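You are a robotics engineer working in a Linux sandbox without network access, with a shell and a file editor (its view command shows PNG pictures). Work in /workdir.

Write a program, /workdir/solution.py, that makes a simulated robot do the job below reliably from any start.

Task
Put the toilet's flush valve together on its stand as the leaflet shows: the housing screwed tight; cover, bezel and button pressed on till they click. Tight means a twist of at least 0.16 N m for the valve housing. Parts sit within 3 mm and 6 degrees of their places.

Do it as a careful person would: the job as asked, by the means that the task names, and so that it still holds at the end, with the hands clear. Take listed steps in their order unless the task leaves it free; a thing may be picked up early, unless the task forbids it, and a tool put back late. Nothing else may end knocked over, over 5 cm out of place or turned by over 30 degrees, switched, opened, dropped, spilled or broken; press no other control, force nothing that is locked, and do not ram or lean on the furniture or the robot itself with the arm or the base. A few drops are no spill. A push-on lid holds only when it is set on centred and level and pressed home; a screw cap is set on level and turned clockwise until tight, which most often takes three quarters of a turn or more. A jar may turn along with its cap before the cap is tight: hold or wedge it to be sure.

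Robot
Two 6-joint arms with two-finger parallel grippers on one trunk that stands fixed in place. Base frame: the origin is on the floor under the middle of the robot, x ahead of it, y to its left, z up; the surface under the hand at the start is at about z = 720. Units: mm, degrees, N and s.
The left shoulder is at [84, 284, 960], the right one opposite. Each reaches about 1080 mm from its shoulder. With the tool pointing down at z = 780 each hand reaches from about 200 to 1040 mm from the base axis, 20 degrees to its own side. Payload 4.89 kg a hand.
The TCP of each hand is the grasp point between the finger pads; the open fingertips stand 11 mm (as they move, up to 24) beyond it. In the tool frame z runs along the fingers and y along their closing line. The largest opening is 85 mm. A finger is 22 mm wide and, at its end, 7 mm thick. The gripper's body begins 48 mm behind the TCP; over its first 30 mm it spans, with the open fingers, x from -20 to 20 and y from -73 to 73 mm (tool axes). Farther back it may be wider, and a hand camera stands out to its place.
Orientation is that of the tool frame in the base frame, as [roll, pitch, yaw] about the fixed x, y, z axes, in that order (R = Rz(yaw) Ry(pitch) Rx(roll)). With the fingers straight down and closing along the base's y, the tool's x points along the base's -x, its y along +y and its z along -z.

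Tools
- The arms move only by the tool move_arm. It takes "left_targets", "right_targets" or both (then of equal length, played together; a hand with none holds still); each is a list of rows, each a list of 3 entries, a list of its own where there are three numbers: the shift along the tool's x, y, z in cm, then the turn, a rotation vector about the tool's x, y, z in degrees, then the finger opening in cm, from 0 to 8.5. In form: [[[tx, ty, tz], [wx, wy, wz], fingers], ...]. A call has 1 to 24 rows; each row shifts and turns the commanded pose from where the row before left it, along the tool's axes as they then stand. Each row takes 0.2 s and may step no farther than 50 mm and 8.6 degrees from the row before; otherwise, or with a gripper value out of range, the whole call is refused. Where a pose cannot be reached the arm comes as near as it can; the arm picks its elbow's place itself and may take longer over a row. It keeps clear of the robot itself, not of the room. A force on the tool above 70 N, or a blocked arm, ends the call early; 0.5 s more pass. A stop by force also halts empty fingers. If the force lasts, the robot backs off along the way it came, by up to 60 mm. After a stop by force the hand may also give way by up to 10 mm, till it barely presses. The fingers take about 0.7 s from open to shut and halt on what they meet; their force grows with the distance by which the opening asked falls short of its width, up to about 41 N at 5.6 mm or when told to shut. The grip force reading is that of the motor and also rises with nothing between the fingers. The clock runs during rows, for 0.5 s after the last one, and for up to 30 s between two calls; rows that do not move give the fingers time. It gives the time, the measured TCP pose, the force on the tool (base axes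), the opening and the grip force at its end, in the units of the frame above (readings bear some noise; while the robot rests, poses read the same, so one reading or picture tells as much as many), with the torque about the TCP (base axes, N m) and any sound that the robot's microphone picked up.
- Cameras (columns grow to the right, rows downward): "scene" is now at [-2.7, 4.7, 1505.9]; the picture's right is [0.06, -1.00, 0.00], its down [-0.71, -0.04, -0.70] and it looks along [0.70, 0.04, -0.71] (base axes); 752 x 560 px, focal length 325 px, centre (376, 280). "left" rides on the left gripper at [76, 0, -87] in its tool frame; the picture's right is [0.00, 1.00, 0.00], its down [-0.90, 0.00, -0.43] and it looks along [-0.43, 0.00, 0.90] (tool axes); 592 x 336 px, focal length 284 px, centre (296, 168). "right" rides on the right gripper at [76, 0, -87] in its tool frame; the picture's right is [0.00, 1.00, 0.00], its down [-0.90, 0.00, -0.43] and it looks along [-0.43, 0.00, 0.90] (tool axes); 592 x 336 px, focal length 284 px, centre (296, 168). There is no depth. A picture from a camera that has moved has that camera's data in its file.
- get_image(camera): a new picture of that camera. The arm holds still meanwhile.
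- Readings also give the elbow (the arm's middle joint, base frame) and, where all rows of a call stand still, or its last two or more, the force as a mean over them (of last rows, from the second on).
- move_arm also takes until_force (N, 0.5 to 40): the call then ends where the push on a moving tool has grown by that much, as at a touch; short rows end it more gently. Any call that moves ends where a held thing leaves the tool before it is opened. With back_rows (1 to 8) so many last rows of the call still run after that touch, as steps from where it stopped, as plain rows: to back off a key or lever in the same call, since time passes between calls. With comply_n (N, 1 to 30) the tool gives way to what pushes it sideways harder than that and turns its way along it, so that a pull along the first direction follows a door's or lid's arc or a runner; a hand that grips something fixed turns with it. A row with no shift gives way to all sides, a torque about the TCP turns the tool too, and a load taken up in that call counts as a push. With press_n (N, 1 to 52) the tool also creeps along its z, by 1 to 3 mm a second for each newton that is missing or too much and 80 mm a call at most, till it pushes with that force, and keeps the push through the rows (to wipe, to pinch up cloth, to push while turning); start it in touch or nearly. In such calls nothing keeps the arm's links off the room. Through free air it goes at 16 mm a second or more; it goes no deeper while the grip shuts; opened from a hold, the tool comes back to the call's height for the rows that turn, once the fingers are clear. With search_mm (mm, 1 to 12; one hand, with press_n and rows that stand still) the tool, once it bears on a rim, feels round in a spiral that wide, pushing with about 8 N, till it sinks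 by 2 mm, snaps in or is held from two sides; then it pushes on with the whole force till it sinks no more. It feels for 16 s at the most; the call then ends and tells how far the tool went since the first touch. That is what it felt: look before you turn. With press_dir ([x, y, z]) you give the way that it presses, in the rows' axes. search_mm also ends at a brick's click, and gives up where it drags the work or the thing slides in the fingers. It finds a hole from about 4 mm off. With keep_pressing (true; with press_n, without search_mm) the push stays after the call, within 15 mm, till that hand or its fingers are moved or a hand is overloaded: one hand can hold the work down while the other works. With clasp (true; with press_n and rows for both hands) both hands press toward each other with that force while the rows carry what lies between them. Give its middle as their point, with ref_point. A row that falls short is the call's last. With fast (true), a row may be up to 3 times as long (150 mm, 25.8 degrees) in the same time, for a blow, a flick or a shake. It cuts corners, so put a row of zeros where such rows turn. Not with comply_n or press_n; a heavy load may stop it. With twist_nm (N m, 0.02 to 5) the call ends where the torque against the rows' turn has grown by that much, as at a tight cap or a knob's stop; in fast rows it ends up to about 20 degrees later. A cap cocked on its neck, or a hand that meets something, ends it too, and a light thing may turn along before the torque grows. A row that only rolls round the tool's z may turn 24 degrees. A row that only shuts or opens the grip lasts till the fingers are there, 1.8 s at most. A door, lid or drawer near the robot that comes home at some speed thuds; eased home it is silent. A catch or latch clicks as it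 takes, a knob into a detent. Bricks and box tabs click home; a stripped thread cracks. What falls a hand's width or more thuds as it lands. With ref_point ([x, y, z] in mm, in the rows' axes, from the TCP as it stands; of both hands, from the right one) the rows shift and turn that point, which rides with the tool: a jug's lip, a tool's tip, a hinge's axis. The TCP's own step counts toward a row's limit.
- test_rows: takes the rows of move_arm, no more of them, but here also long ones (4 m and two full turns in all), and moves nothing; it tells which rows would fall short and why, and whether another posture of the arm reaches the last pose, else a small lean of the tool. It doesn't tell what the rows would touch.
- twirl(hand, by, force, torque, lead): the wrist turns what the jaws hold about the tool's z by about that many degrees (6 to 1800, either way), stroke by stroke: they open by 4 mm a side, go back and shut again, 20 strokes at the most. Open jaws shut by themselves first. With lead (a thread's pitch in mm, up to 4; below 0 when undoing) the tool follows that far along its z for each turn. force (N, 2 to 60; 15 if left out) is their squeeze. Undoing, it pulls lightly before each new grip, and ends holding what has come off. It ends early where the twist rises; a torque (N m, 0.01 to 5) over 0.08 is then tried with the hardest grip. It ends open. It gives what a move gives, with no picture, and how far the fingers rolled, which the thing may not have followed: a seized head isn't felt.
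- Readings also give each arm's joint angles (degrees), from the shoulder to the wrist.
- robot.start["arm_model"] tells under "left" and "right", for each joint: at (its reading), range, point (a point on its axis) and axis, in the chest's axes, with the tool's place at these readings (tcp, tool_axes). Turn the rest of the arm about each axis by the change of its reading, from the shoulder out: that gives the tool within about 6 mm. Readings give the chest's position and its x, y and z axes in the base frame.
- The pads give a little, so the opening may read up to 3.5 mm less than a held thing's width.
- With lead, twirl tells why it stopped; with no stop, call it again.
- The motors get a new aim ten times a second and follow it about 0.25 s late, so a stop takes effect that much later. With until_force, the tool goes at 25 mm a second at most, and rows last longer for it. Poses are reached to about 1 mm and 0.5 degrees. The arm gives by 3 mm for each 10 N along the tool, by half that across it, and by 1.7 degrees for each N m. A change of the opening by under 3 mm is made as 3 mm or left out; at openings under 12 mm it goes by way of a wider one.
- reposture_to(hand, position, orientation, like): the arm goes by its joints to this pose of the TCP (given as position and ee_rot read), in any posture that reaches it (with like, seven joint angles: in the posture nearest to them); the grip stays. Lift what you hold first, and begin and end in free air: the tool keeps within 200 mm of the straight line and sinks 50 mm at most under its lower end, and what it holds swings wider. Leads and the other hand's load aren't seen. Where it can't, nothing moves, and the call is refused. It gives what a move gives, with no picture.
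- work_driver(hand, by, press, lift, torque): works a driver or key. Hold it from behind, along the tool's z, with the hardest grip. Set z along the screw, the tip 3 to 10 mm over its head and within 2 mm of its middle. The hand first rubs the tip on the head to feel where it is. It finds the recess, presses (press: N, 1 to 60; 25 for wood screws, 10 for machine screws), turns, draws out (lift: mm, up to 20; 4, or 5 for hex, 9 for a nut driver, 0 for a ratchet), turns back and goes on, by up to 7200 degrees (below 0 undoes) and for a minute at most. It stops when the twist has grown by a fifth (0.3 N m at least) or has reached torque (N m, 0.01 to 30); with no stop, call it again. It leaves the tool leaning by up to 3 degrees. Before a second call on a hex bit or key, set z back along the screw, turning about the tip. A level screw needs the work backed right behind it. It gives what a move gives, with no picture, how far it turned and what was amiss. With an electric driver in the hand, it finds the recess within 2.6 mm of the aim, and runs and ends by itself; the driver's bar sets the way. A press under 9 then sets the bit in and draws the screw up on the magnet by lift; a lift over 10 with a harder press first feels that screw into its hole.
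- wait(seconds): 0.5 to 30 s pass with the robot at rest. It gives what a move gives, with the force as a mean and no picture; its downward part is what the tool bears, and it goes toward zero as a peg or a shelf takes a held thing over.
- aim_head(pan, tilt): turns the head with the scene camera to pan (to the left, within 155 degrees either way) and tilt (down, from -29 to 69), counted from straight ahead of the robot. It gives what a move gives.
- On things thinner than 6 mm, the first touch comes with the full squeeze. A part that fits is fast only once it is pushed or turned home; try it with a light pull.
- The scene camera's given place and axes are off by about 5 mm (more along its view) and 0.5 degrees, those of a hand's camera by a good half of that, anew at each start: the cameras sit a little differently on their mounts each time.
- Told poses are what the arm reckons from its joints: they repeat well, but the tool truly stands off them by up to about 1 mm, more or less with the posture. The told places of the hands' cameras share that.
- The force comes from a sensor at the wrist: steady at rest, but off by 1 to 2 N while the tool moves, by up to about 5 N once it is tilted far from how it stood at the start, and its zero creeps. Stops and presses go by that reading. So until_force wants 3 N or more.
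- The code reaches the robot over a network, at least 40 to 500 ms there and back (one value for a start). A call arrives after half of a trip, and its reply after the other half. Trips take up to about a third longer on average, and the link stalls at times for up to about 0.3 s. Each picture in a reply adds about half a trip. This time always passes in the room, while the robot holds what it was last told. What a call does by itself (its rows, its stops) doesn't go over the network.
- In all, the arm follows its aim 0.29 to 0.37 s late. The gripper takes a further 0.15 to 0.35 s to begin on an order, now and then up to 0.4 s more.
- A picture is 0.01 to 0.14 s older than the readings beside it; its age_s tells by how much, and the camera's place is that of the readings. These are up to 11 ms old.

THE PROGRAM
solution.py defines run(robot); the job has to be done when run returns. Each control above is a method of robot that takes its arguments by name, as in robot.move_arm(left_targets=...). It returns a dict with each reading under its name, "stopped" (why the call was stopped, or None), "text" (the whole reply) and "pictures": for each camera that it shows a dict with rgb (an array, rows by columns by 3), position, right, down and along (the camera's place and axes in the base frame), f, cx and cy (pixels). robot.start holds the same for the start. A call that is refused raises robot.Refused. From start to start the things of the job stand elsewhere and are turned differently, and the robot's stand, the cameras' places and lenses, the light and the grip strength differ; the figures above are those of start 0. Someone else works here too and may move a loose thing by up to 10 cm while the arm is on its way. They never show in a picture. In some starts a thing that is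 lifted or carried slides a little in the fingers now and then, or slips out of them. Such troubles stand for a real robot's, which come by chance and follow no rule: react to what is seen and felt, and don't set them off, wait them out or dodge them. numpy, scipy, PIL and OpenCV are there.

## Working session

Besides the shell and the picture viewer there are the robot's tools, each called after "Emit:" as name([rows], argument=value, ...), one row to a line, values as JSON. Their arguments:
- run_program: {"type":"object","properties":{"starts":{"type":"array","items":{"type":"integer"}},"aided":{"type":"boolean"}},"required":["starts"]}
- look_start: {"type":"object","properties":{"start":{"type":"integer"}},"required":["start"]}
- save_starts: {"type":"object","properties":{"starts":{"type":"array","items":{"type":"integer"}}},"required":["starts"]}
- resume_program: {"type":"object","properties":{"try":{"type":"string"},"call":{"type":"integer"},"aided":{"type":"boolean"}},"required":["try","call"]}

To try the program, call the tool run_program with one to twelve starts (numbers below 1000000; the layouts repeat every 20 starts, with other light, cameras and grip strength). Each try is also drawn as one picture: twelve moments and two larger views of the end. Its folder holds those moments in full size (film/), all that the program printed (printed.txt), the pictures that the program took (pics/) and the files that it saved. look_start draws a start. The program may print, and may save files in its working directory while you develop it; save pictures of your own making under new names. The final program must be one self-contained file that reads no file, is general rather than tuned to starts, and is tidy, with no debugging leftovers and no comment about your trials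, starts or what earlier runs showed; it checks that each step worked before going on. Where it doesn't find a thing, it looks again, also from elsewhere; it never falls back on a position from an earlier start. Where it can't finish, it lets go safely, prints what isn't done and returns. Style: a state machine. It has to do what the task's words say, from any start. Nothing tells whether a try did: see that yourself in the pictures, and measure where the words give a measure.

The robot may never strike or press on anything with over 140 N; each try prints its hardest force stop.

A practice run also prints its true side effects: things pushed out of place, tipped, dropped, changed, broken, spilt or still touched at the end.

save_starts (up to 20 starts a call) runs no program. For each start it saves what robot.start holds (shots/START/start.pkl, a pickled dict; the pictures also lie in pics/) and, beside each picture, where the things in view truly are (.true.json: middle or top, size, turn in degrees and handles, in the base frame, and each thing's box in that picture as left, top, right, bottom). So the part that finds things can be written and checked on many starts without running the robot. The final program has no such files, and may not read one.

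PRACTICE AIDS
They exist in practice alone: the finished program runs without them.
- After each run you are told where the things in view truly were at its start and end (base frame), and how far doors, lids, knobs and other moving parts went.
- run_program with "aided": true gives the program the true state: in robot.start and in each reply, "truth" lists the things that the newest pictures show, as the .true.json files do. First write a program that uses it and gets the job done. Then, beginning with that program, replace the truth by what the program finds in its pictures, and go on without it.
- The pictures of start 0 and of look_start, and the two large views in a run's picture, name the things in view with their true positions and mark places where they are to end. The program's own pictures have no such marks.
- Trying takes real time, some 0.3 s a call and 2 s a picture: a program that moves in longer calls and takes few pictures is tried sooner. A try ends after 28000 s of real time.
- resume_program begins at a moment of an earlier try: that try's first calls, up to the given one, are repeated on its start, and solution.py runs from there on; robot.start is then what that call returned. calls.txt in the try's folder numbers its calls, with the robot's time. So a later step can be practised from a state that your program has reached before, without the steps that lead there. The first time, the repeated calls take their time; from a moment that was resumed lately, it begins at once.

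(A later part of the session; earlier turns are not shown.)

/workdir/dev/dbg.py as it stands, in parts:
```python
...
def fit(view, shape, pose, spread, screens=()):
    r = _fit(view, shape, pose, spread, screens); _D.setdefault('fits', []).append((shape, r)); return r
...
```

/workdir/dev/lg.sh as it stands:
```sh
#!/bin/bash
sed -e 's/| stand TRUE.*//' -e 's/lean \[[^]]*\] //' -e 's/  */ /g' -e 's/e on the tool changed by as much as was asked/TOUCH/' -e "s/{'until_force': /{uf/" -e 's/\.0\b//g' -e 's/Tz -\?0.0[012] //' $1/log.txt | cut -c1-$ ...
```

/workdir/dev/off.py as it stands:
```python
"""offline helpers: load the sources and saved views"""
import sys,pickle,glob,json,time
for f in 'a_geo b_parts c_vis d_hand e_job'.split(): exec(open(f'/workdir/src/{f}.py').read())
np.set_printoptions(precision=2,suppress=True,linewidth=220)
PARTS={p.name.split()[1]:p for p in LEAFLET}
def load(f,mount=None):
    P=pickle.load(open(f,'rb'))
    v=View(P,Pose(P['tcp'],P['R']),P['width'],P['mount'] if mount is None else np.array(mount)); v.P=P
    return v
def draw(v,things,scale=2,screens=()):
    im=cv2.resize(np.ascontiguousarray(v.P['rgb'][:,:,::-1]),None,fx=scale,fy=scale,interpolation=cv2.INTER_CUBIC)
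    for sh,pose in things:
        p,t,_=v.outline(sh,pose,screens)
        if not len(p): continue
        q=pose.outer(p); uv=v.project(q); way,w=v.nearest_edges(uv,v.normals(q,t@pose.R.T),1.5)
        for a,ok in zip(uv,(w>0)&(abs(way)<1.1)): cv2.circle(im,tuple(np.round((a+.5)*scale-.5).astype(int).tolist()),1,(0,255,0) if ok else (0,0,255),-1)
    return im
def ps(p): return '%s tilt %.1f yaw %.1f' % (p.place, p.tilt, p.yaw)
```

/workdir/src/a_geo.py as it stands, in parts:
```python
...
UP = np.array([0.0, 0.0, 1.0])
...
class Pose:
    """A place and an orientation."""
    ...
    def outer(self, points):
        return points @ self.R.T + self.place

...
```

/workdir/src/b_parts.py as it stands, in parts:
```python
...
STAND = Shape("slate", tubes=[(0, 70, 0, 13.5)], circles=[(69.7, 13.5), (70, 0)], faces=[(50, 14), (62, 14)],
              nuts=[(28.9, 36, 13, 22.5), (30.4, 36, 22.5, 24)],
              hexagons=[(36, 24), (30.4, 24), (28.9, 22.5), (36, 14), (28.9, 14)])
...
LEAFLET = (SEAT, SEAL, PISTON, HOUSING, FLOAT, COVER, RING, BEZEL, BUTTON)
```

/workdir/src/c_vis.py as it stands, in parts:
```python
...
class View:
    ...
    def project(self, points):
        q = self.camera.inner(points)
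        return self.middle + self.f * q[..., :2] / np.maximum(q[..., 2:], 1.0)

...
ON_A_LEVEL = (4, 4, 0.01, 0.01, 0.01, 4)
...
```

```bash
cd /workdir && dev/lg.sh runs/020_start14 200 | head -150; ls runs/020_start14
```

```text
SURVEY valve seat
 PIC v000_survey_seat TRUE [815, 246, 752] yaw -89 tilt 0 z [729, 775] 
 PIC v001_survey_seat TRUE [815, 246, 752] yaw -89 tilt 0 z [729, 775] 
CALIBRATE valve seat
 5.3 l n6 w85 -> [540. 400.1 960.3] yaw -0 F [ 0.4 -0.3 -0.7] w 85.3 TRUE [815, 246, 752] yaw -89 tilt 0 z [729, 775]
 7.7 r n7 w85 -> [732.2 69.8 974.5] yaw -0 F [-1.2 0. 0.8] w 85.3 TRUE [815, 246, 752] yaw -89 tilt 0 z [729, 775]
 PIC v002_calibrate_seat TRUE [815, 246, 752] yaw -89 tilt 0 z [729, 775] 
 stand True [737.88 72.15 720. ] tilt 0 yaw 0.2 0.91
 11.8 r n10 w85 -> [738.4 72.1 795.5] yaw 60 F [-0.5 0.4 1.3] Tz 0.03 w 85.3 TRUE [815, 246, 752] yaw -89 tilt 0 z [729, 775]
 PIC v003_calibrate_seat TRUE [815, 246, 752] yaw -89 tilt 0 z [729, 775] 
 15.3 r n10 w85 -> [737.7 72.5 794.8] yaw 0 F [-0.1 -0.2 1.5] w 85.3 TRUE [815, 246, 752] yaw -89 tilt 0 z [729, 775]
 PIC v004_calibrate_seat TRUE [815, 246, 752] yaw -89 tilt 0 z [729, 775] 
 18.7 r n10 w85 -> [738. 72.6 794.6] yaw -60.1 F [-0.3 -0.4 0.4] w 85.3 TRUE [815, 246, 752] yaw -89 tilt 0 z [729, 775]
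 PIC v005_calibrate_seat TRUE [815, 246, 752] yaw -89 tilt 0 z [729, 775] 
 stand True [735.98 70.42 720. ] tilt 0 yaw -0.2 0.87
 stock cover [ 711. -214. 728.] 0.94; float [814. 348. 729.] 0.93; ring [708. 345. 729.] 0.90; seal [711. 244. 738.] 0.82; seat [816. 247. 729.] 0.80; housing [ 839. -213. 728.] 0.79; bezel [711. -85.
 mount [-1.324, 1.987, -7.86, -0.01, -0.048, 0.083] [735.98 70.42 720. ] tilt 0 yaw -0.2
CALIBRATE valve seat
 29.8 r n17 w85 -> [ 540.3 -400.3 962.4] yaw 0.2 F [-0.2 1.5 0.7] w 85.3 TRUE [815, 246, 752] yaw -89 tilt 0 z [729, 775]
 33 l n11 w85 -> [736.1 70.6 973.9] yaw -0 F [ 0.3 0.5 -0.3] w 85.3 TRUE [815, 246, 752] yaw -89 tilt 0 z [729, 775]
 PIC v006_calibrate_seat TRUE [815, 246, 752] yaw -89 tilt 0 z [729, 775] 
 stand True [733.11 71.64 720. ] tilt 0 yaw -0.7 0.85
 37.3 l n10 w85 -> [733.3 71.7 795. ] yaw 59.9 F [0.1 0.7 0.8] w 85.3 TRUE [815, 246, 752] yaw -89 tilt 0 z [729, 775]
 PIC v007_calibrate_seat TRUE [815, 246, 752] yaw -89 tilt 0 z [729, 775] 
 40.8 l n10 w85 -> [732.6 72.2 794.9] yaw 0 F [ 0.4 0.2 -0.7] w 85.3 TRUE [815, 246, 752] yaw -89 tilt 0 z [729, 775]
 PIC v008_calibrate_seat TRUE [815, 246, 752] yaw -89 tilt 0 z [729, 775] 
 44.3 l n10 w85 -> [733.7 71.6 794.6] yaw -59.9 F [-0.1 0.3 -0.4] w 85.3 TRUE [815, 246, 752] yaw -89 tilt 0 z [729, 775]
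 PIC v009_calibrate_seat TRUE [815, 246, 752] yaw -89 tilt 0 z [729, 775] 
 stand True [734.49 69.75 720. ] tilt 0 yaw -0.9 0.87
 stock ring [707. 346. 728.] 0.87; float [813. 348. 729.] 0.82; cover [ 710. -215. 728.] 0.81; piston [836. -91. 731.] 0.80; seal [710. 244. 738.] 0.74; bezel [710. -86. 728.] 0.67; seat [815. 247. 72
 mount [-1.629, 0.647, 4.173, 0.105, 0.003, 0.043] [734.49 69.75 720. ] tilt 0 yaw -0.9
SEEK valve seat
 55.5 l n14 w85 -> [800.7 247.1 935.6] yaw 0.1 F [ 0.4 -0.3 -0.2] w 85.3 TRUE [815, 246, 752] yaw -89 tilt 0 z [729, 775]
 PIC v010_seek_seat TRUE [815, 246, 752] yaw -89 tilt 0 z [729, 775] 
 stand True [733.9 69.7 720. ] tilt 0 yaw 0.3 0.85
 stock seal [709. 244. 737.] 0.94; ring [707. 344. 729.] 0.82; float [813. 347. 729.] 0.80; seat [814. 246. 731.] 0.65
GRIP valve seat
 65.3 l n5 w85 -> [813.6 245.7 802.7] yaw -0 F [-0.2 -0.1 0.1] w 85.3 TRUE [815, 246, 752] yaw -89 tilt 0 z [729, 775]
 PIC v011_grip_seat TRUE [815, 246, 752] yaw -89 tilt 0 z [729, 775] 
 67.8 l n2 w78 -> [814.3 245.1 802.9] yaw -0 F [-0.1 0. 0.2] w 78.3 TRUE [815, 246, 752] yaw -89 tilt 0 z [729, 775]
 71.3 l n13 w78 {uf6} -> [814.6 245. 763.5] yaw -0 F [0.5 0.1 0.4] w 78.3 TRUE [815, 246, 752] yaw -89 tilt 0 z [729, 775]
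 73.8 l n2 w50 -> [814.7 245. 763.8] yaw -0 F [0.6 0.1 0.2] w 57.7 TRUE [815, 245, 752] yaw -89 tilt 0 z [729, 775]
 PIC v012_grip_seat TRUE [815, 245, 752] yaw -89 tilt 0 z [729, 775] 
 hold True [ 0.43 -0.37 34.41] axis [-0.01 -0. -1. ] 0.71 world [814.45 244.63 729.39] tilt 0.2 yaw 1
 gripped at [814.92 245.59 729. ] tilt 0 yaw 0.7
CARRY valve seat
 76.9 l n8 w50 -> [734.7 70.2 845.1] yaw -0.9 F [ 0.2 0.3 -1.2] w 57.7 TRUE [735, 70, 833] yaw -89 tilt 0 z [810, 857]
 PIC v013_carry_seat TRUE [735, 70, 834] yaw -89 tilt 0 z [810, 857] 
 hold True [ 0.18 -0.29 34.07] axis [-0.01 -0. -1. ] 0.72 world [734.57 69.97 811.03] tilt 0.4 yaw 0.2
 stand True [735.21 69.59 720. ] tilt 0 yaw -2 0.76
 79.8 l n3 w50 -> [735. 70.7 783. ] yaw -3.2 F [ 0.3 -1. -1.1] w 57.7 TRUE [735, 70, 771] yaw -92 tilt 1 z [748, 795]
INSERT valve seat
 81.7 l n7 w50 {uf6} -> [734.4 69.9 775.9] yaw -3.1 F [-0.5 -0.6 0.1] w 57.7 TOUCH TRUE [735, 70, 764] yaw -92 tilt 1 z [741, 788]
 83 l n2 w50 -> [735.1 71.2 783.1] yaw -3.2 F [ 0.4 -0.4 -1.2] w 57.7 TRUE [736, 71, 771] yaw -92 tilt 1 z [748, 795]
CARRY valve seat
 84.7 l n4 w50 -> [735.4 69.6 844.4] yaw -3.2 F [ 0.7 0.3 -1.2] w 57.7 TRUE [736, 70, 833] yaw -92 tilt 0 z [810, 856]
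 PIC v014_carry_seat TRUE [736, 70, 833] yaw -92 tilt 0 z [810, 856] 
 hold True [-0.18 -0.47 34.17] axis [-0. -0. -1.] 0.71 world [735.73 69.11 810.24] tilt 0.2 yaw -2
 stand True [735.3 69.71 720. ] tilt 0 yaw -2.6 0.76
 87.7 l n3 w50 -> [735.4 69.7 783.9] yaw -3.7 F [ 0.2 -0.4 -0.4] Tz 0.03 w 57.7 TRUE [736, 70, 772] yaw -92 tilt 0 z [749, 795]
 89 l n2 w50 -> [734.9 71. 782.9] yaw -3.7 F [ 0.4 -0.1 -0.5] w 57.7 TRUE [735, 71, 771] yaw -92 tilt 0 z [748, 794]
INSERT valve seat
 90.8 l n7 w50 {uf6} -> [735. 70.7 776.1] yaw -3.6 F [-1.2 -0.6 -0.6] w 57.7 TOUCH TRUE [735, 70, 764] yaw -92 tilt 1 z [741, 788]
 92.1 l n2 w50 -> [735.1 70.9 783.3] yaw -4.1 F [ 0.6 0.5 -1.6] w 57.7 TRUE [735, 71, 772] yaw -93 tilt 1 z [748, 795]
CARRY valve seat
 93.8 l n4 w50 -> [734.3 69.7 845.3] yaw -3.6 F [-0.1 0.5 -1.4] w 57.7 TRUE [735, 70, 834] yaw -92 tilt 0 z [811, 857]
 PIC v015_carry_seat TRUE [735, 70, 834] yaw -92 tilt 0 z [810, 857] 
 hold True [ 0.24 -0.27 34.4 ] axis [-0.01 -0. -1. ] 0.73 world [734.39 69.36 810.9 ] tilt 0.1 yaw -2.3
 stand True [735.2 69.75 720. ] tilt 0 yaw -2.7 0.77
 96.9 l n3 w50 -> [736.3 70.5 782.9] yaw -4.1 F [ 0.1 0.4 -0.6] w 57.7 TRUE [737, 71, 771] yaw -93 tilt 0 z [748, 794]
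INSERT valve seat
 98.7 l n7 w50 {uf6} -> [735.8 70.2 776.9] yaw -4.1 F [-0.9 0.2 -0.5] Tz 0.05 w 57.7 TOUCH TRUE [736, 70, 765] yaw -93 tilt 0 z [742, 789]
 100 l n2 w50 -> [737.7 70.7 783.3] yaw -4.1 F [ 0.2 0.5 -1.7] w 57.7 TRUE [738, 71, 772] yaw -93 tilt 0 z [748, 795]
CARRY valve seat
 101.7 l n4 w50 -> [734.7 69.6 844.9] yaw -4.1 F [ 0.8 0.7 -1.2] w 57.7 TRUE [735, 70, 833] yaw -93 tilt 1 z [810, 857]
 PIC v016_carry_seat TRUE [735, 70, 833] yaw -93 tilt 1 z [810, 856] 
 hold True [ 0.2 -0.31 34.4 ] axis [-0. -0. -1.] 0.72 world [734.83 69.22 810.5 ] tilt 0.4 yaw -2.9
 stand True [735.29 69.71 720. ] tilt 0 yaw -2.8 0.78
 104.6 l n3 w50 -> [734.4 71.1 783.2] yaw -4.1 F [-0.3 1. -0.8] w 57.7 TRUE [735, 71, 771] yaw -93 tilt 0 z [748, 795]
 106 l n2 w50 -> [733.4 70.3 783. ] yaw -4.1 F [ 0. 0.3 -1.2] w 57.7 TRUE [734, 70, 771] yaw -93 tilt 0 z [748, 795]
INSERT valve seat
 107.9 l n7 w50 {uf6} -> [734.7 70.3 776. ] yaw -4.1 F [ 0.5 -0.1 0.2] Tz 0.05 w 57.7 TOUCH TRUE [735, 70, 764] yaw -93 tilt 0 z [741, 787]
 109.2 l n2 w50 -> [732.5 70. 782.7] yaw -4.1 F [ 0.3 0.5 -1.1] w 57.7 TRUE [733, 70, 771] yaw -93 tilt 0 z [748, 794]
CARRY valve seat
 111 l n4 w50 -> [734.7 70.2 845.3] yaw -4.1 F [ 0. 0.1 -0.7] w 57.7 TRUE [735, 70, 833] yaw -93 tilt 0 z [810, 857]
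 PIC v017_carry_seat TRUE [735, 70, 833] yaw -93 tilt 0 z [810, 857] 
 hold True [ 0.24 -0.47 34.68] axis [-0. -0. -1.] 0.71 world [734.61 69.8 810.62] tilt 0.3 yaw -2.9
 stand True [735.05 69.8 720. ] tilt 0 yaw -2.6 0.79
 114 l n3 w50 -> [735.3 71.2 782.9] yaw -3.6 F [ 0.3 0.5 -0.3] Tz 0.03 w 57.7 TRUE [736, 71, 771] yaw -92 tilt 0 z [748, 794]
 115.3 l n2 w50 -> [735.3 71. 784.1] yaw -3.6 F [ 0.3 0.1 -0.3] Tz 0.04 w 57.7 TRUE [736, 71, 772] yaw -92 tilt 0 z [749, 795]
INSERT valve seat
 117.3 l n8 w50 {uf6} -> [735. 70.9 776.6] yaw -3.6 F [-0.4 -1. 0.7] Tz 0.03 w 57.7 TOUCH TRUE [735, 71, 765] yaw -92 tilt 0 z [742, 788]
 118.7 l n2 w50 -> [735.5 72. 784. ] yaw -4.1 F [-0.4 0.8 -1.1] w 57.7 TRUE [736, 72, 772] yaw -93 tilt 0 z [749, 795]
CARRY valve seat
 120.5 l n4 w50 -> [735.2 69.9 845.7] yaw -3.6 F [ 0.3 0.1 -1.1] w 57.7 TRUE [736, 70, 834] yaw -92 tilt 0 z [811, 857]
 PIC v018_carry_seat TRUE [736, 70, 834] yaw -92 tilt 0 z [811, 857] 
 hold True [ 0.15 -0.34 34.37] axis [-0.01 -0. -1. ] 0.71 world [735.25 69.25 811.33] tilt 0.3 yaw -2.4
 stand True [735.35 69.51 720. ] tilt 0 yaw -2.8 0.76
 123.5 l n3 w50 -> [734.9 69.3 782.3] yaw -4.1 F [ 0.5 0.2 -0.4] w 57.7 TRUE [735, 69, 771] yaw -93 tilt 0 z [747, 794]
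 124.8 l n2 w50 -> [736.2 68.5 783.7] yaw -4.1 F [-0.2 0.3 -1.2] w 57.7 TRUE [737, 68, 772] yaw -93 tilt 0 z [749, 795]
 126.1 l n2 w50 -> [735.1 68.9 783.3] yaw -4.1 F [ 0.6 0.1 -1.5] w 57.7 TRUE [736, 69, 772] yaw -93 tilt 0 z [748, 795]
INSERT valve seat
 127.9 l n7 w50 {uf6} -> [734.8 69. 776.5] yaw -4.1 F [ 0. 0.5 -0.2] Tz 0.03 w 57.7 TOUCH TRUE [736, 69, 765] yaw -93 tilt 2 z [741, 789]
 129.2 l n2 w50 -> [735.9 68.8 783.5] yaw -4.1 F [ 0.4 -0.1 -0.7] w 57.7 TRUE [737, 69, 772] yaw -93 tilt 2 z [748, 796]
CARRY valve seat
 130.9 l n4 w50 -> [734.9 69.2 844.8] yaw -4.1 F [ 0. -0.2 -1.1] w 57.7 TRUE [735, 69, 833] yaw -93 tilt 1 z [809, 857]
 PIC v019_carry_seat TRUE [735, 69, 833] yaw -93 tilt 1 z [809, 857] 
 hold True [-0.41 -0.41 34.64] axis [ 0.02 -0. -1. ] 0.71 world [735.38 68.51 810.16] tilt 1.2 yaw -2.7
 stand True [735.2 69.6 720. ] tilt 0 yaw -3 0.77
 133.8 l n3 w50 -> [735.3 71. 783.2] yaw -4.1 F [ 0.3 0. -0.5] Tz 0.03 w 57.7 TRUE [736, 71, 771] yaw -93 tilt 0 z [748, 795]
 135.1 l n2 w50 -> [736.2 69.6 784.5] yaw -4.6 F [ 0.3 -0.1 -0.9] w 57.7 TRUE [736, 70, 773] yaw -93 tilt 0 z [750, 796]
 136.4 l n2 w50 -> [735. 70.1 783.2] yaw -4.1 F [ 0.6 -0.2 -0.4] w 57.7 TRUE [735, 70, 772] yaw -93 tilt 0 z [748, 795]
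INSERT valve seat
 138.3 l n7 w50 {uf6} -> [734.7 70. 776. ] yaw -4.1 F [-0.4 0.3 0.1] Tz 0.04 w 57.7 TOUCH TRUE [735, 70, 764] yaw -92 tilt 1 z [741, 788]
 139.6 l n2 w50 -> [735. 70.8 782.6] yaw -4.1 F [-0.7 -0.5 -0.9] w 57.7 TRUE [735, 71, 771] yaw -93 tilt 1 z [748, 794]
CARRY valve seat
 141.3 l n4 w50 -> [735.9 69.8 845.4] yaw -4.6 F [ 0.4 0. -1. ] w 57.7 TRUE [736, 70, 834] yaw -93 tilt 0 z [811, 857]
 PIC v020_carry_seat TRUE [736, 70, 834] yaw -93 tilt 0 z [811, 857] 
 hold True [-0.27 -0.57 33.99] axis [ 0.02 -0. -1. ] 0.71 world [735.6 69.25 811.41] tilt 0.3 yaw -3.3
 stand True [734.91 69.6 720. ] tilt 0 yaw -0.9 0.77
 144.2 l n3 w50 -> [734.4 70.1 782.6] yaw -1.9 F [ 0.4 0.5 -0.8] w 57.7 TRUE [735, 70, 771] yaw -90 tilt 0 z [748, 794]
 145.5 l n2 w50 -> [735.4 69.8 783.5] yaw -2.4 F [ 0.2 -0.1 -0.7] w 57.7 TRUE [736, 70, 772] yaw -91 tilt 0 z [749, 795]
INSERT valve seat
 147.4 l n8 w50 {uf6} -> [735.3 70.1 775.9] yaw -2.4 F [-0.5 -0.4 0.2] w 57.7 TOUCH TRUE [736, 70, 764] yaw -91 tilt 0 z [741, 787]
 148.7 l n2 w50 -> [736. 70.1 783.3] yaw -2.4 F [-0.3 -0.1 -1.5] w 57.7 TRUE [736, 70, 772] yaw -91 tilt 0 z [748, 795]
CARRY valve seat
 150.4 l n4 w50 -> [735.4 70.2 845.3] yaw -1.9 F [-0.1 0.4 -1.2] w 57.7 TRUE [736, 70, 834] yaw -90 tilt 1 z [810, 857]
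 PIC v021_carry_seat TRUE [736, 70, 834] yaw -90 tilt 1 z [810, 857] 
 hold True [-0.49 -0.43 34.31] axis [ 0.02 -0. -1. ] 0.71 world [735.27 69.53 810.99] tilt 0.4 yaw -0.5
 stand True [734.79 69.76 720. ] tilt 0 yaw -1.2 0.80
 153.3 l n3 w50 -> [735.9 70. 782.8] yaw -2.5 F [ 0.1 -0.4 -1.5] w 57.7 TRUE [736, 70, 771] yaw -91 tilt 0 z [748, 794]
INSERT valve seat
 155.1 l n7 w50 {uf6} -> [735.7 70. 775.8] yaw -2.4 F [-0.6 0.4 0.5] Tz 0.05 w 57.7 TOUCH TRUE [736, 70, 764] yaw -91 tilt 0 z [741, 788]
 156.4 l n2 w50 -> [737.1 70.4 783.1] yaw -2.9 F [-0.5 -0.2 -1.1] w 57.7 TRUE [737, 71, 771] yaw -91 tilt 0 z [748, 795]
CARRY valve seat
 158.2 l n4 w50 -> [734.4 70.3 845.3] yaw -2.4 F [ 0.6 0.2 -1.7] w 57.7 TRUE [735, 70, 834] yaw -91 tilt 1 z [810, 857]
 PIC v022_carry_seat TRUE [735, 70, 834] yaw -91 tilt 1 z [810, 857] 
 hold True [-0.71 -0.24 34.22] axis [ 0.03 -0. -1. ] 0.73 world [734.32 69.95 811.08] tilt 0.4 yaw -1
 stand True [735.03 69.77 720. ] tilt 0 yaw -1.3 0.78
 161 l n3 w50 -> [733.8 70. 783.1] yaw -2.9 F [-0.2 -0.4 -1. ] w 57.7 TRUE [734, 70, 772] yaw -91 tilt 0 z [748, 795]
INSERT valve seat
 162.9 l n7 w50 {uf6} -> [734.7 70.1 776. ] yaw -3 F [0.3 0.5 0. ] w 57.1 TOUCH TRUE [735, 70, 764] yaw -87 tilt 1 z [741, 788]
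 164.2 l n2 w50 -> [733.4 69.5 783. ] yaw -2.9 F [ 0.2 -0.4 -1.9] w 57.1 TRUE [733, 69, 771] yaw -87 tilt 1 z [748, 795]
CARRY valve seat
 165.9 l n4 w50 -> [734.5 70. 845. ] yaw -2.4 F [ 0.2 0.1 -2.1] w 57.1 TRUE [735, 70, 834] yaw -87 tilt 0 z [810, 857]
 PIC v023_carry_seat TRUE [735, 70, 833] yaw -87 tilt 0 z [810, 857] 
 hold True [-0.73 -0.28 33.9 ] axis [ 0.02 -0. -1. ] 0.74 world [734.33 69.67 811.09] tilt 0.4 yaw 2.6
 stand True [735.35 69.82 720. ] tilt 0 yaw -1.4 0.80
 168.7 l n3 w50 -> [735.7 71.2 783.2] yaw -6.4 F [-0.1 0. -0.8] w 57.1 TRUE [736, 71, 772] yaw -90 tilt 0 z [749, 795]
INSERT valve seat
calls.txt
film
film.png
log.txt
pics
printed.txt
solution.py
v000_survey_seat.pkl
v001_survey_seat.pkl
v002_calibrate_seat.pkl
v003_calibrate_seat.pkl
v004_calibrate_seat.pkl
v005_calibrate_seat.pkl
v006_calibrate_seat.pkl
v007_calibrate_seat.pkl
v008_calibrate_seat.pkl
v009_calibrate_seat.pkl
v010_seek_seat.pkl
v011_grip_seat.pkl
v012_grip_seat.pkl
v013_carry_seat.pkl
v014_carry_seat.pkl
v015_carry_seat.pkl
v016_carry_seat.pkl
v017_carry_seat.pkl
v018_carry_seat.pkl
v019_carry_seat.pkl
v020_carry_seat.pkl
v021_carry_seat.pkl
v022_carry_seat.pkl
v023_carry_seat.pkl
v024_carry_seat.pkl
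v025_carry_seat.pkl
v026_check_seat.pkl
v027_seek_seal.pkl
v028_grip_seal.pkl
v029_grip_seal.pkl
v030_carry_seal.pkl
v031_check_seal.pkl
v032_check_seal.pkl
v033_check_seal.pkl
v034_seek_seal.pkl
v035_seek_seal.pkl
v036_seek_seal.pkl
v037_seek_seal.pkl
v038_seek_seal.pkl
v039_seek_seal.pkl
v040_seek_seal.pkl
v041_seek_seal.pkl
v042_seek_seal.pkl
v043_seek_seal.pkl
v044_seek_seal.pkl
v045_grip_seal.pkl
v046_seek_seal.pkl
v047_seek_seal.pkl
v048_seek_seal.pkl
v049_seek_seal.pkl
v050_seek_seal.pkl
v051_seek_seal.pkl
v052_seek_seal.pkl
v053_grip_seal.pkl
v054_seek_seal.pkl
v055_seek_seal.pkl
v056_seek_seal.pkl
v057_seek_seal.pkl
v058_seek_seal.pkl
v059_seek_seal.pkl
v060_seek_seal.pkl
v061_seek_seal.pkl
v062_seek_seal.pkl
v063_seek_seal.pkl
v064_seek_seal.pkl
v065_seek_seal.pkl
v066_seek_seal.pkl
v067_seek_seal.pkl
v068_seek_seal.pkl
v069_seek_seal.pkl
```

```bash
cd /workdir && dev/lg.sh runs/020_start11 200 | head -70; cat dev/t2.py
```

```text
SURVEY valve seat
 PIC v000_survey_seat TRUE [725, 290, 752] yaw -90 tilt 0 z [729, 775] 
CALIBRATE valve seat
 3.9 l n5 w85 -> [540.3 399.3 959.8] yaw -0 F [ 0.3 -0.3 0.5] w 85.3 TRUE [725, 290, 752] yaw -90 tilt 0 z [729, 775]
 6.4 r n9 w85 -> [638.3 120.9 974.4] yaw -0 F [-0.1 0. 0.6] w 85.3 TRUE [725, 290, 752] yaw -90 tilt 0 z [729, 775]
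 PIC v001_calibrate_seat TRUE [725, 290, 752] yaw -90 tilt 0 z [729, 775] 
 stand True [639.47 120.82 720. ] tilt 0 yaw 0.1 0.88
 10.1 r n10 w85 -> [639.6 120.9 795.5] yaw 60.1 F [0.8 0.7 0.4] w 85.3 TRUE [725, 290, 752] yaw -90 tilt 0 z [729, 775]
 PIC v002_calibrate_seat TRUE [725, 290, 752] yaw -90 tilt 0 z [729, 775] 
 12.9 r n10 w85 -> [639.7 121. 794.4] yaw -0.2 F [0.7 1. 0.5] w 85.3 TRUE [725, 290, 752] yaw -90 tilt 0 z [729, 775]
 PIC v003_calibrate_seat TRUE [725, 290, 752] yaw -90 tilt 0 z [729, 775] 
 15.7 r n10 w85 -> [639.6 120.9 795.4] yaw -59.6 F [ 0.7 0.5 -0.3] w 85.3 TRUE [725, 290, 752] yaw -90 tilt 0 z [729, 775]
 PIC v004_calibrate_seat TRUE [725, 290, 752] yaw -90 tilt 0 z [729, 775] 
 stand True [635.3 120.13 720. ] tilt 0 yaw 0.1 0.86
 stock button [674. -96. 729.] 0.88; ring [621. 392. 728.] 0.87; cover [ 610. -165. 728.] 0.87; seal [620. 291. 737.] 0.85; piston [737. -41. 732.] 0.82; float [727. 392. 728.] 0.82; seat [725. 290. 7
 mount [-2.214, -1.675, 1.186, 0.484, 0.246, 0.207] [635.3 120.13 720. ] tilt 0 yaw 0.1
CALIBRATE valve seat
 26.8 r n17 w85 -> [ 537.1 -399.3 959.7] yaw -0.3 F [0.3 0.1 0.7] w 85.3 TRUE [725, 290, 752] yaw -90 tilt 0 z [729, 775]
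 29.3 l n9 w85 -> [635.2 120.2 974.8] yaw -0 F [-0.3 0.7 0.1] w 85.3 TRUE [725, 290, 752] yaw -90 tilt 0 z [729, 775]
 PIC v005_calibrate_seat TRUE [725, 290, 752] yaw -90 tilt 0 z [729, 775] 
 stand True [637.43 115.67 720. ] tilt 0 yaw -0.4 0.88
 33 l n10 w85 -> [637.4 116. 794.8] yaw 60.2 F [-0.5 0.4 0.5] w 85.3 TRUE [725, 290, 752] yaw -90 tilt 0 z [729, 775]
 PIC v006_calibrate_seat TRUE [725, 290, 752] yaw -90 tilt 0 z [729, 775] 
 35.7 l n10 w85 -> [637.6 116. 795. ] yaw -0.2 F [0.1 0.4 0.9] w 85.3 TRUE [725, 290, 752] yaw -90 tilt 0 z [729, 775]
 PIC v007_calibrate_seat TRUE [725, 290, 752] yaw -90 tilt 0 z [729, 775] 
 38.5 l n10 w85 -> [637.6 116.1 794.9] yaw -59.7 F [-0.5 0.7 -0.3] w 85.3 TRUE [725, 290, 752] yaw -90 tilt 0 z [729, 775]
 PIC v008_calibrate_seat TRUE [725, 290, 752] yaw -90 tilt 0 z [729, 775] 
 stand True [634.61 119.21 720. ] tilt 0 yaw -1.1 0.88
 stock cover [ 609. -166. 728.] 0.92; piston [736. -41. 732.] 0.87; button [673. -97. 729.] 0.87; ring [620. 391. 728.] 0.84; float [726. 392. 727.] 0.84; seal [619. 289. 738.] 0.81; seat [725. 289. 7
 mount [2.371, 2.747, -5.699, 0.421, 0.224, -0.002] [634.61 119.21 720. ] tilt 0 yaw -1.1
SEEK valve seat
 48.4 l n14 w85 -> [710.2 288.5 935.8] yaw -0.3 F [-0.2 0.3 0.6] w 85.3 TRUE [725, 290, 752] yaw -90 tilt 0 z [729, 775]
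 PIC v009_seek_seat TRUE [725, 290, 752] yaw -90 tilt 0 z [729, 775] 
 stand True [633.2 119.34 720. ] tilt 0 yaw -0.2 0.88
 stock seal [619. 290. 738.] 0.94; ring [619. 390. 730.] 0.87; float [725. 390. 728.] 0.81; seat [724. 289. 730.] 0.73
GRIP valve seat
 56.1 l n5 w85 -> [723.6 289.4 800.9] yaw 0.2 F [-0.6 0.7 0.4] w 85.3 TRUE [725, 290, 752] yaw -90 tilt 0 z [729, 775]
 PIC v010_grip_seat TRUE [725, 290, 752] yaw -90 tilt 0 z [729, 775] 
 57.4 l n2 w78 -> [724.7 289. 801.9] yaw -0.4 F [-0.3 0.8 0.2] w 78.4 TRUE [725, 290, 752] yaw -90 tilt 0 z [729, 775]
 60.6 l n13 w78 {uf6} -> [724.6 289.9 764.8] yaw -0.4 F [-0.4 0.7 0.5] w 78.4 TRUE [725, 290, 752] yaw -90 tilt 0 z [729, 775]
 62.7 l n2 w50 -> [724.6 289.8 765.1] yaw -0.4 F [-1. 0.3 0.8] w 57.5 TRUE [725, 290, 752] yaw -90 tilt 0 z [729, 775]
 PIC v011_grip_seat TRUE [725, 290, 752] yaw -90 tilt 0 z [729, 775] 
 hold True [ 0.23 -1.23 35.54] axis [-0. 0. -1.] 0.71 world [724.36 288.63 729.56] tilt 0.2 yaw -0.5
 gripped at [724.47 289.28 729. ] tilt 0 yaw -0.3
CARRY valve seat
 65.2 l n8 w50 -> [634. 119.8 844.3] yaw 0.2 F [ 0.3 0.6 -1. ] w 57.5 TRUE [635, 120, 831] yaw -89 tilt 0 z [808, 854]
 PIC v012_carry_seat TRUE [635, 120, 831] yaw -89 tilt 0 z [808, 854] 
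 hold True [ 0. -0.98 35.49] axis [-0. 0. -1.] 0.76 world [634.06 118.94 808.81] tilt 0.1 yaw 0.4
 stand True [635.17 119.5 720. ] tilt 0 yaw -2.1 0.84
 67.3 l n3 w50 -> [634.8 120.5 784.4] yaw -2.3 F [ 0.1 0.7 -0.3] w 57.5 TRUE [635, 120, 771] yaw -92 tilt 0 z [748, 794]
INSERT valve seat
 68.9 l n7 w50 {uf6} -> [634.6 120.4 777.2] yaw -2.3 F [-0.1 0.2 -0.5] w 57.5 TOUCH TRUE [635, 120, 764] yaw -92 tilt 0 z [741, 787]
 69.9 l n2 w50 -> [635.5 120.8 784.2] yaw -2.3 F [-0.1 0.4 -0.6] w 57.5 TRUE [636, 121, 771] yaw -92 tilt 0 z [748, 794]
CARRY valve seat
 71.4 l n4 w50 -> [634.7 119.3 845.1] yaw -2.3 F [-0.6 0.7 -0.6] w 57.5 TRUE [635, 119, 832] yaw -92 tilt 0 z [809, 855]
 PIC v013_carry_seat TRUE [635, 119, 832] yaw -92 tilt 0 z [809, 855] 
 hold True [-0.16 -0.95 35.56] axis [-0. 0. -1.] 0.76 world [634.95 118.46 809.54] tilt 0.1 yaw -2.2
 stand True [635.53 119.3 720. ] tilt 0 yaw -3.1 0.79
 73.7 l n3 w50 -> [635.4 121. 784.7] yaw -2.8 F [-0.7 0.8 -0.5] w 57.5 TRUE [636, 121, 772] yaw -92 tilt 0 z [748, 795]
INSERT valve seat
 75.4 l n8 w50 {uf6} -> [634.8 120.3 777.5] yaw -2.7 F [-0.3 -0.4 0.4] Tz 0.03 w 57.5 TOUCH TRUE [635, 120, 765] yaw -92 tilt 0 z [741, 788]
 76.4 l n2 w50 -> [636.7 121.8 784.6] yaw -3.2 F [-0.7 1.1 -1. ] w 57.5 TRUE [637, 122, 772] yaw -93 tilt 0 z [748, 795]
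CARRY valve seat
 77.9 l n4 w50 -> [634.8 120.6 845.7] yaw -3.2 F [-0.2 0.4 -1.1] w 57.5 TRUE [635, 121, 832] yaw -93 tilt 0 z [809, 855]
 PIC v014_carry_seat TRUE [635, 121, 832] yaw -93 tilt 0 z [809, 855] 
 hold True [ 0.29 -0.81 35.81] axis [-0. 0. -1.] 0.74 world [634.53 119.74 809.89] tilt 0.2 yaw -3
 stand True [635.39 119.46 720. ] tilt 0 yaw -3.3 0.78
 80.1 l n3 w50 -> [636.8 119.6 784.6] yaw -3.7 F [-0.5 0.6 0. ] w 57.5 TRUE [637, 120, 772] yaw -93 tilt 1 z [748, 795]
INSERT valve seat
 81.5 l n7 w50 {uf6} -> [636.7 119.6 779. ] yaw -3.7 F [-0.7 0. 0.4] w 57.5 TOUCH TRUE [637, 120, 766] yaw -93 tilt 2 z [742, 790]
exec(open('/workdir/dev/off.py').read())
V={'full':STAND,
 'rim':Shape("slate", tubes=[(0, 70, 0, 13.5)], circles=[(69.7, 13.5), (70, 0)], faces=[(50, 14), (62, 14)]),
 'top':Shape("slate", tubes=[(0, 70, 0, 13.5)], circles=[(69.9, 13.5)], faces=[(50, 14), (62, 14)]),
 'hex2':Shape("slate", tubes=[(0, 70, 0, 13.5)], circles=[(69.7, 13.5), (70, 0)], faces=[(50, 14), (62, 14)],nuts=[(0,36,13,24)],hexagons=[(36,14),(36,24)])}
for run in sys.argv[1:]:
  res={}
  for f in sorted(glob.glob(run+'/v*.pkl')):
    if not any(k in f for k in('carry','check','calib')): continue
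    v=load(f); P=v.P
    if 'calib' in f:
        m=[pickle.load(open(g,'rb')) for g in sorted(glob.glob(run+'/v*.pkl'))]; v.remount([q['mount'] for q in m if q['side']==P['side']][-1])
    J=Job.__new__(Job); J.stand=Pose(*P['stand']); J.fitted=P['fitted']
    held=[(LEAFLET[J.fitted].shape,v.tool@Pose(*P['hold']))] if P['hold'] else []
    sc=J.assembly()+held
    if 'check' in f: sc.append((J.part.shape,J.in_place(J.part.home)))
    c=P['truth']['valve stand']['centre']
    print('%-26s'%f.split('/')[-1],P['side'][0],'%4.0f'%v.tool.place[2],end=' ')
    for k,sh in V.items():
        pose,m=fit(v,sh,Pose([c[0],c[1],720]),ON_A_LEVEL,sc); print('| %5.2f %5.2f %4.1f %.2f'%(*(pose.place[:2]-c[:2]),pose.yaw,m),end=' ')
    print()
```

```bash
cd /workdir && cat > dev/t3.py <<'EOF'
exec(open('/workdir/dev/off.py').read())
ims=[]
for f in sys.argv[1:]:
    v=load(f); P=v.P
    held=[(LEAFLET[P['fitted']].shape,v.tool@Pose(*P['hold']))] if P['hold'] else []
    c=P['truth']['valve stand']['centre']
    pose,m=fit(v,STAND,Pose([c[0],c[1],720]),ON_A_LEVEL,held); print(ps(pose),m)
    uv=v.project(pose.outer(UP*20)).astype(int)
    s=5
    im=draw(v,[(STAND,pose)],s,held)
    raw=cv2.resize(np.ascontiguousarray(P['rgb'][:,:,::-1]),None,fx=s,fy=s,interpolation=cv2.INTER_CUBIC)
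    x0,y0=max(uv[0]-80,0)*s,max(uv[1]-70,0)*s
    ims.append(np.hstack([raw[y0:y0+140*s,x0:x0+160*s],im[y0:y0+140*s,x0:x0+160*s]]))
cv2.imwrite('/workdir/pics/m.jpg',np.vstack(ims))
EOF
python3 dev/t3.py runs/020_start14/v013_carry_seat.pkl runs/020_start14/v008_calibrate_seat.pkl
```

```text
[735.2   69.61 720.  ] tilt 0.0 yaw -1.8 0.7534722222222222
[734.34  69.69 720.  ] tilt 0.0 yaw 0.1 0.44883720930232557
```

View /workdir/pics/m.jpg

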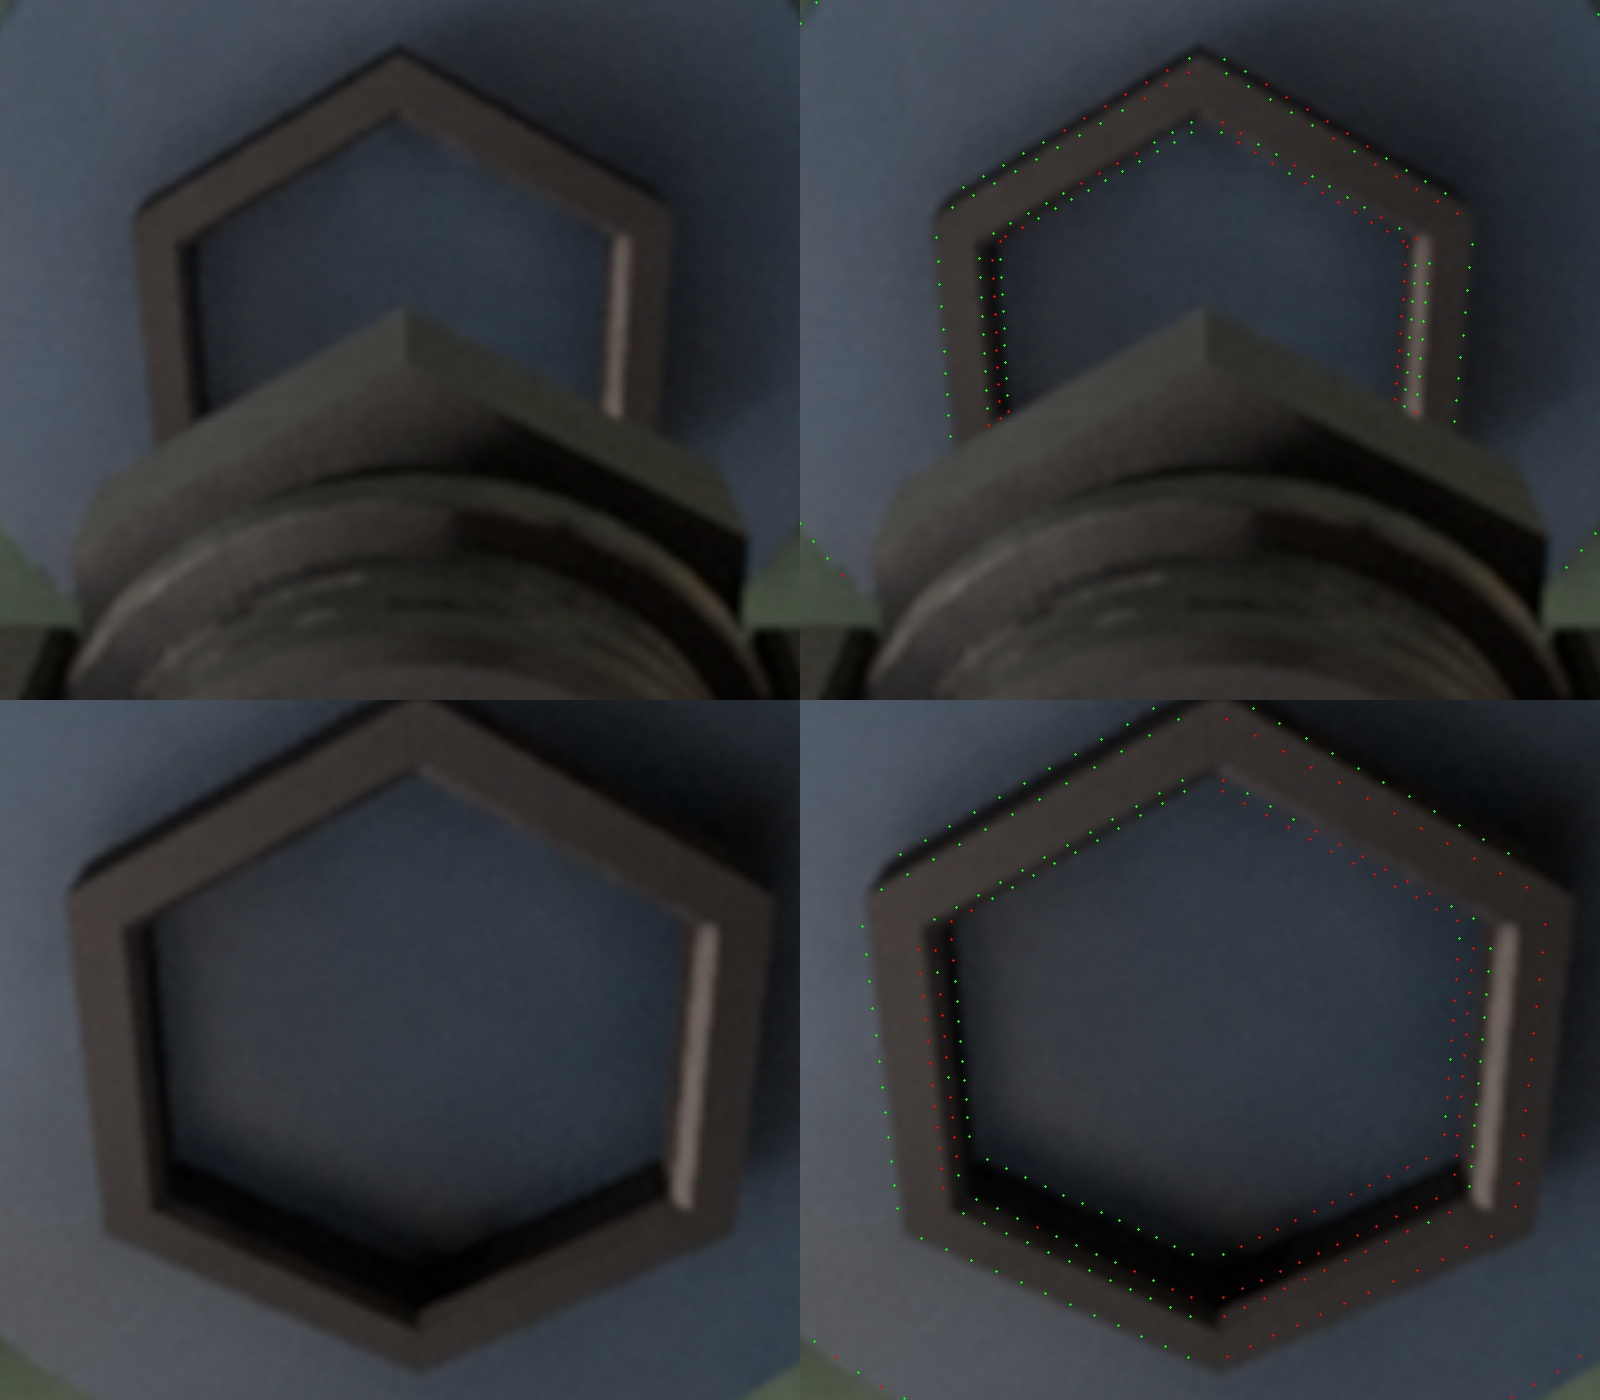

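```bash
cd /workdir && for r in runs/01[6-9]* runs/020*; do [ -f $r/log.txt ] && grep -A1 "^INSERT valve seat" $r/log.txt | grep TRUE | sed -e 's/.*-> \(\[[^]]*\]\) yaw \([-0-9.]*\).* F \(\[[^]]*\]\).*TRUE/\1 \2 \3/' | sed "s|^|$(basename $r) |" | head -4; done; for r in runs/020*; do grep -m1 PIC $r/log.txt | sed 's/.*| stand//'; done
```

```text
019_start1 [635.3  70.2 770.5] 0.3 [-0.2 -0.4  0.9] [635.0, 70.0, 757.0] yaw -89.0 tilt 0 z [734.0, 780.0]
019_start2 [734.4  69.4 770.2] 4.8 [ 0.2 -0.1  0.5] [735.0, 69.0, 757.0] yaw -90.0 tilt 0 z [734.0, 780.0]
020_start10 [687.1  20.2 770.6] 0.1 [0.2 0.1 0.6] [685.0, 20.0, 757.0] yaw -90.0 tilt 0 z [734.0, 780.0]
020_start11 [634.6 120.4 777.2] -2.3 [-0.1  0.2 -0.5] [635.0, 120.0, 764.0] yaw -92.0 tilt 0 z [741.0, 787.0]
020_start11 [634.8 120.3 777.5] -2.7 [-0.3 -0.4  0.4] [635.0, 120.0, 765.0] yaw -92.0 tilt 0 z [741.0, 788.0]
020_start11 [636.7 119.6 779. ] -3.7 [-0.7  0.   0.4] [637.0, 120.0, 766.0] yaw -93.0 tilt 2 z [742.0, 790.0]
020_start11 [634.7 120.4 777.4] -3.6 [-0.2  0.5  1.3] [635.0, 120.0, 764.0] yaw -93.0 tilt 0 z [741.0, 788.0]
020_start12 [634.7 -79.2 770. ] -0.4 [ 0.2 -0.3  0.2] [635.0, -80.0, 757.0] yaw -90.0 tilt 0 z [734.0, 780.0]
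020_start13 [671.2 -29.4 769.6] -1.3 [0.5 0.2 0.1] [671.0, -29.0, 757.0] yaw -91.0 tilt 0 z [734.0, 780.0]
020_start14 [734.4  69.9 775.9] -3.1 [-0.5 -0.6  0.1] [735.0, 70.0, 764.0] yaw -92.0 tilt 1 z [741.0, 788.0]
020_start14 [735.   70.7 776.1] -3.6 [-1.2 -0.6 -0.6] [735.0, 70.0, 764.0] yaw -92.0 tilt 1 z [741.0, 788.0]
020_start14 [735.8  70.2 776.9] -4.1 [-0.9  0.2 -0.5] [736.0, 70.0, 765.0] yaw -93.0 tilt 0 z [742.0, 789.0]
020_start14 [734.7  70.3 776. ] -4.1 [ 0.5 -0.1  0.2] [735.0, 70.0, 764.0] yaw -93.0 tilt 0 z [741.0, 787.0]
020_start3 [684.9 -30.2 777.4] -2.5 [-1.5 -0.5  0. ] [686.0, -30.0, 765.0] yaw -92.0 tilt 2 z [740.0, 789.0]
020_start3 [684.8 -29.6 777. ] -3.1 [-0.6 -1.1 -0.1] [685.0, -30.0, 764.0] yaw -93.0 tilt 1 z [741.0, 788.0]
020_start3 [686.2 -29.9 777.9] -4.1 [-1.1 -0.8  0.1] [686.0, -30.0, 766.0] yaw -93.0 tilt 2 z [742.0, 790.0]
020_start3 [685.1 -29.5 776.9] -3.9 [ 0.4 -0.4  0.7] [685.0, -30.0, 764.0] yaw -93.0 tilt 1 z [741.0, 788.0]
020_start4 [685.6 -30.  777.1] -0.9 [-0.8 -0.6 -1.4] [686.0, -30.0, 764.0] yaw -91.0 tilt 0 z [740.0, 787.0]
020_start4 [685.2 -30.4 770.6] -1.3 [ 0.  -0.9  1.2] [685.0, -30.0, 757.0] yaw -91.0 tilt 0 z [734.0, 780.0]
020_start5 [736.9  19.8 769.9] -0.8 [-1.1  0.1  0.1] [736.0, 20.0, 757.0] yaw -90.0 tilt 0 z [734.0, 780.0]
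020_start6 [636.3 -80.2 770.4] -0.3 [-0.1  0.3  0.6] [635.0, -80.0, 757.0] yaw -90.0 tilt 0 z [734.0, 780.0]
020_start7 [682.   51.1 770.3] 8.8 [ 0.7 -0.4  1.2] [682.0, 51.0, 757.0] yaw -82.0 tilt 0 z [734.0, 780.0]
020_start9 [665.8 119.3 769.2] 2.0 [ 0.7 -0.2  1.4] [665.0, 120.0, 757.0] yaw -88.0 tilt 0 z [734.0, 780.0]
 TRUE [685.0, 20.0, 732.0] yaw -90.0 tilt
 TRUE [635.0, 120.0, 732.0] yaw -90.0 til
 TRUE [635.0, -80.0, 732.0] yaw -90.0 til
 TRUE [671.0, -30.0, 732.0] yaw -91.0 til
 TRUE [735.0, 70.0, 732.0] yaw -90.0 tilt
 TRUE [685.0, -30.0, 732.0] yaw -90.0 til
 TRUE [685.0, -30.0, 732.0] yaw -90.0 til
 TRUE [735.0, 20.0, 732.0] yaw -90.0 tilt
 TRUE [635.0, -80.0, 732.0] yaw -90.0 til
 TRUE [735.0, 20.0, 732.0] yaw -90.0 tilt
 TRUE [635.0, 120.0, 732.0] yaw -90.0 til
 TRUE [666.0, 120.0, 732.0] yaw -88.0 til
```

```bash
cd /workdir && python3 - <<'EOF'
import json,glob
for s in range(20):
    f=glob.glob(f'shots/{s}/pics/*scene*.true.json')
    if not f: print(s,'none'); continue
    T=json.load(open(f[0])); T=T['things'] if isinstance(T,dict) else T
    print(s,[(t['name'][:11],t['centre'][:2],t.get('yaw')) for t in T if any(k in t['name'] for k in('stand','board','seat','tray'))])
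print([t['name'] for t in T])
EOF
```

```text
0 [('valve stand', [685.0, 120.0], -90.0), ('valve seat', [775.0, 290.0], -90.0), ('seal board', [725.0, 340.0], -90.0), ('housing boa', [725.0, -100.0], -90.0)]
1 [('valve stand', [635.0, 70.0], -90.0), ('valve seat', [725.0, 240.0], -90.0), ('seal board', [675.0, 290.0], -90.0), ('housing boa', [675.0, -150.0], -90.0)]
2 [('valve stand', [735.0, 70.0], -90.0), ('valve seat', [825.0, 240.0], -90.0), ('seal board', [775.0, 290.0], -90.0), ('housing boa', [775.0, -150.0], -90.0)]
3 [('valve stand', [685.0, -30.0], -90.0), ('valve seat', [775.0, 140.0], -90.0), ('housing boa', [725.0, -250.0], -90.0), ('seal board', [725.0, 190.0], -90.0)]
4 [('valve stand', [685.0, -30.0], -90.0), ('valve seat', [775.0, 140.0], -90.0), ('housing boa', [725.0, -250.0], -90.0), ('seal board', [725.0, 190.0], -90.0)]
5 [('valve stand', [735.0, 20.0], -90.0), ('valve seat', [825.0, 190.0], -90.0), ('housing boa', [775.0, -200.0], -90.0), ('seal board', [775.0, 240.0], -90.0)]
6 [('valve stand', [635.0, -80.0], -90.0), ('valve seat', [725.0, 90.0], -90.0), ('seal board', [675.0, 140.0], -90.0), ('housing boa', [675.0, -300.0], -90.0)]
7 [('valve stand', [735.0, 20.0], -90.0), ('valve seat', [825.0, 190.0], -90.0), ('seal board', [775.0, 240.0], -90.0), ('housing boa', [775.0, -200.0], -90.0)]
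8 [('valve stand', [635.0, 120.0], -90.0), ('valve seat', [727.0, 294.0], -89.0), ('housing boa', [675.0, -100.0], -90.0), ('seal board', [676.0, 343.0], -89.0)]
9 [('valve stand', [666.0, 120.0], -88.0), ('valve seat', [775.0, 290.0], -90.0), ('seal board', [725.0, 340.0], -90.0), ('housing boa', [725.0, -100.0], -90.0)]
10 [('valve stand', [685.0, 20.0], -90.0), ('valve seat', [775.0, 190.0], -90.0), ('seal board', [725.0, 240.0], -90.0), ('housing boa', [725.0, -200.0], -90.0)]
11 [('valve stand', [635.0, 120.0], -90.0), ('valve seat', [725.0, 290.0], -90.0), ('seal board', [675.0, 340.0], -90.0), ('housing boa', [675.0, -100.0], -90.0)]
12 [('valve stand', [635.0, -80.0], -90.0), ('valve seat', [749.0, 94.0], -90.0), ('housing boa', [675.0, -300.0], -90.0), ('seal board', [699.0, 143.0], -90.0)]
13 [('valve stand', [671.0, -30.0], -91.0), ('valve seat', [775.0, 140.0], -90.0), ('seal board', [725.0, 190.0], -90.0), ('housing boa', [725.0, -250.0], -90.0)]
14 [('valve stand', [735.0, 70.0], -90.0), ('valve seat', [815.0, 246.0], -89.0), ('seal board', [764.0, 295.0], -89.0), ('housing boa', [775.0, -150.0], -90.0)]
15 [('valve stand', [635.0, -30.0], -90.0), ('valve seat', [725.0, 140.0], -90.0), ('housing boa', [675.0, -250.0], -90.0), ('seal board', [675.0, 190.0], -90.0)]
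16 [('valve stand', [635.0, -80.0], -90.0), ('valve seat', [725.0, 90.0], -90.0), ('seal board', [675.0, 140.0], -90.0), ('housing boa', [675.0, -300.0], -90.0)]
17 [('valve stand', [665.0, 22.0], -92.0), ('valve seat', [775.0, 190.0], -90.0), ('housing boa', [725.0, -200.0], -90.0), ('seal board', [725.0, 240.0], -90.0)]
18 [('valve stand', [735.0, -30.0], -90.0), ('valve seat', [815.0, 143.0], -89.0), ('seal board', [764.0, 192.0], -89.0), ('housing boa', [775.0, -250.0], -90.0)]
19 [('valve stand', [685.0, -80.0], -90.0), ('valve seat', [775.0, 90.0], -90.0), ('seal board', [725.0, 140.0], -90.0), ('housing boa', [725.0, -300.0], -90.0)]
['valve stand', 'valve seat', 'rubber seal', 'valve piston', 'valve float', 'spacer ring', 'valve housing', 'valve cover', 'button bezel', 'flush button', 'seal board', 'housing board', 'small towel', 'flush valve leaflet']
```

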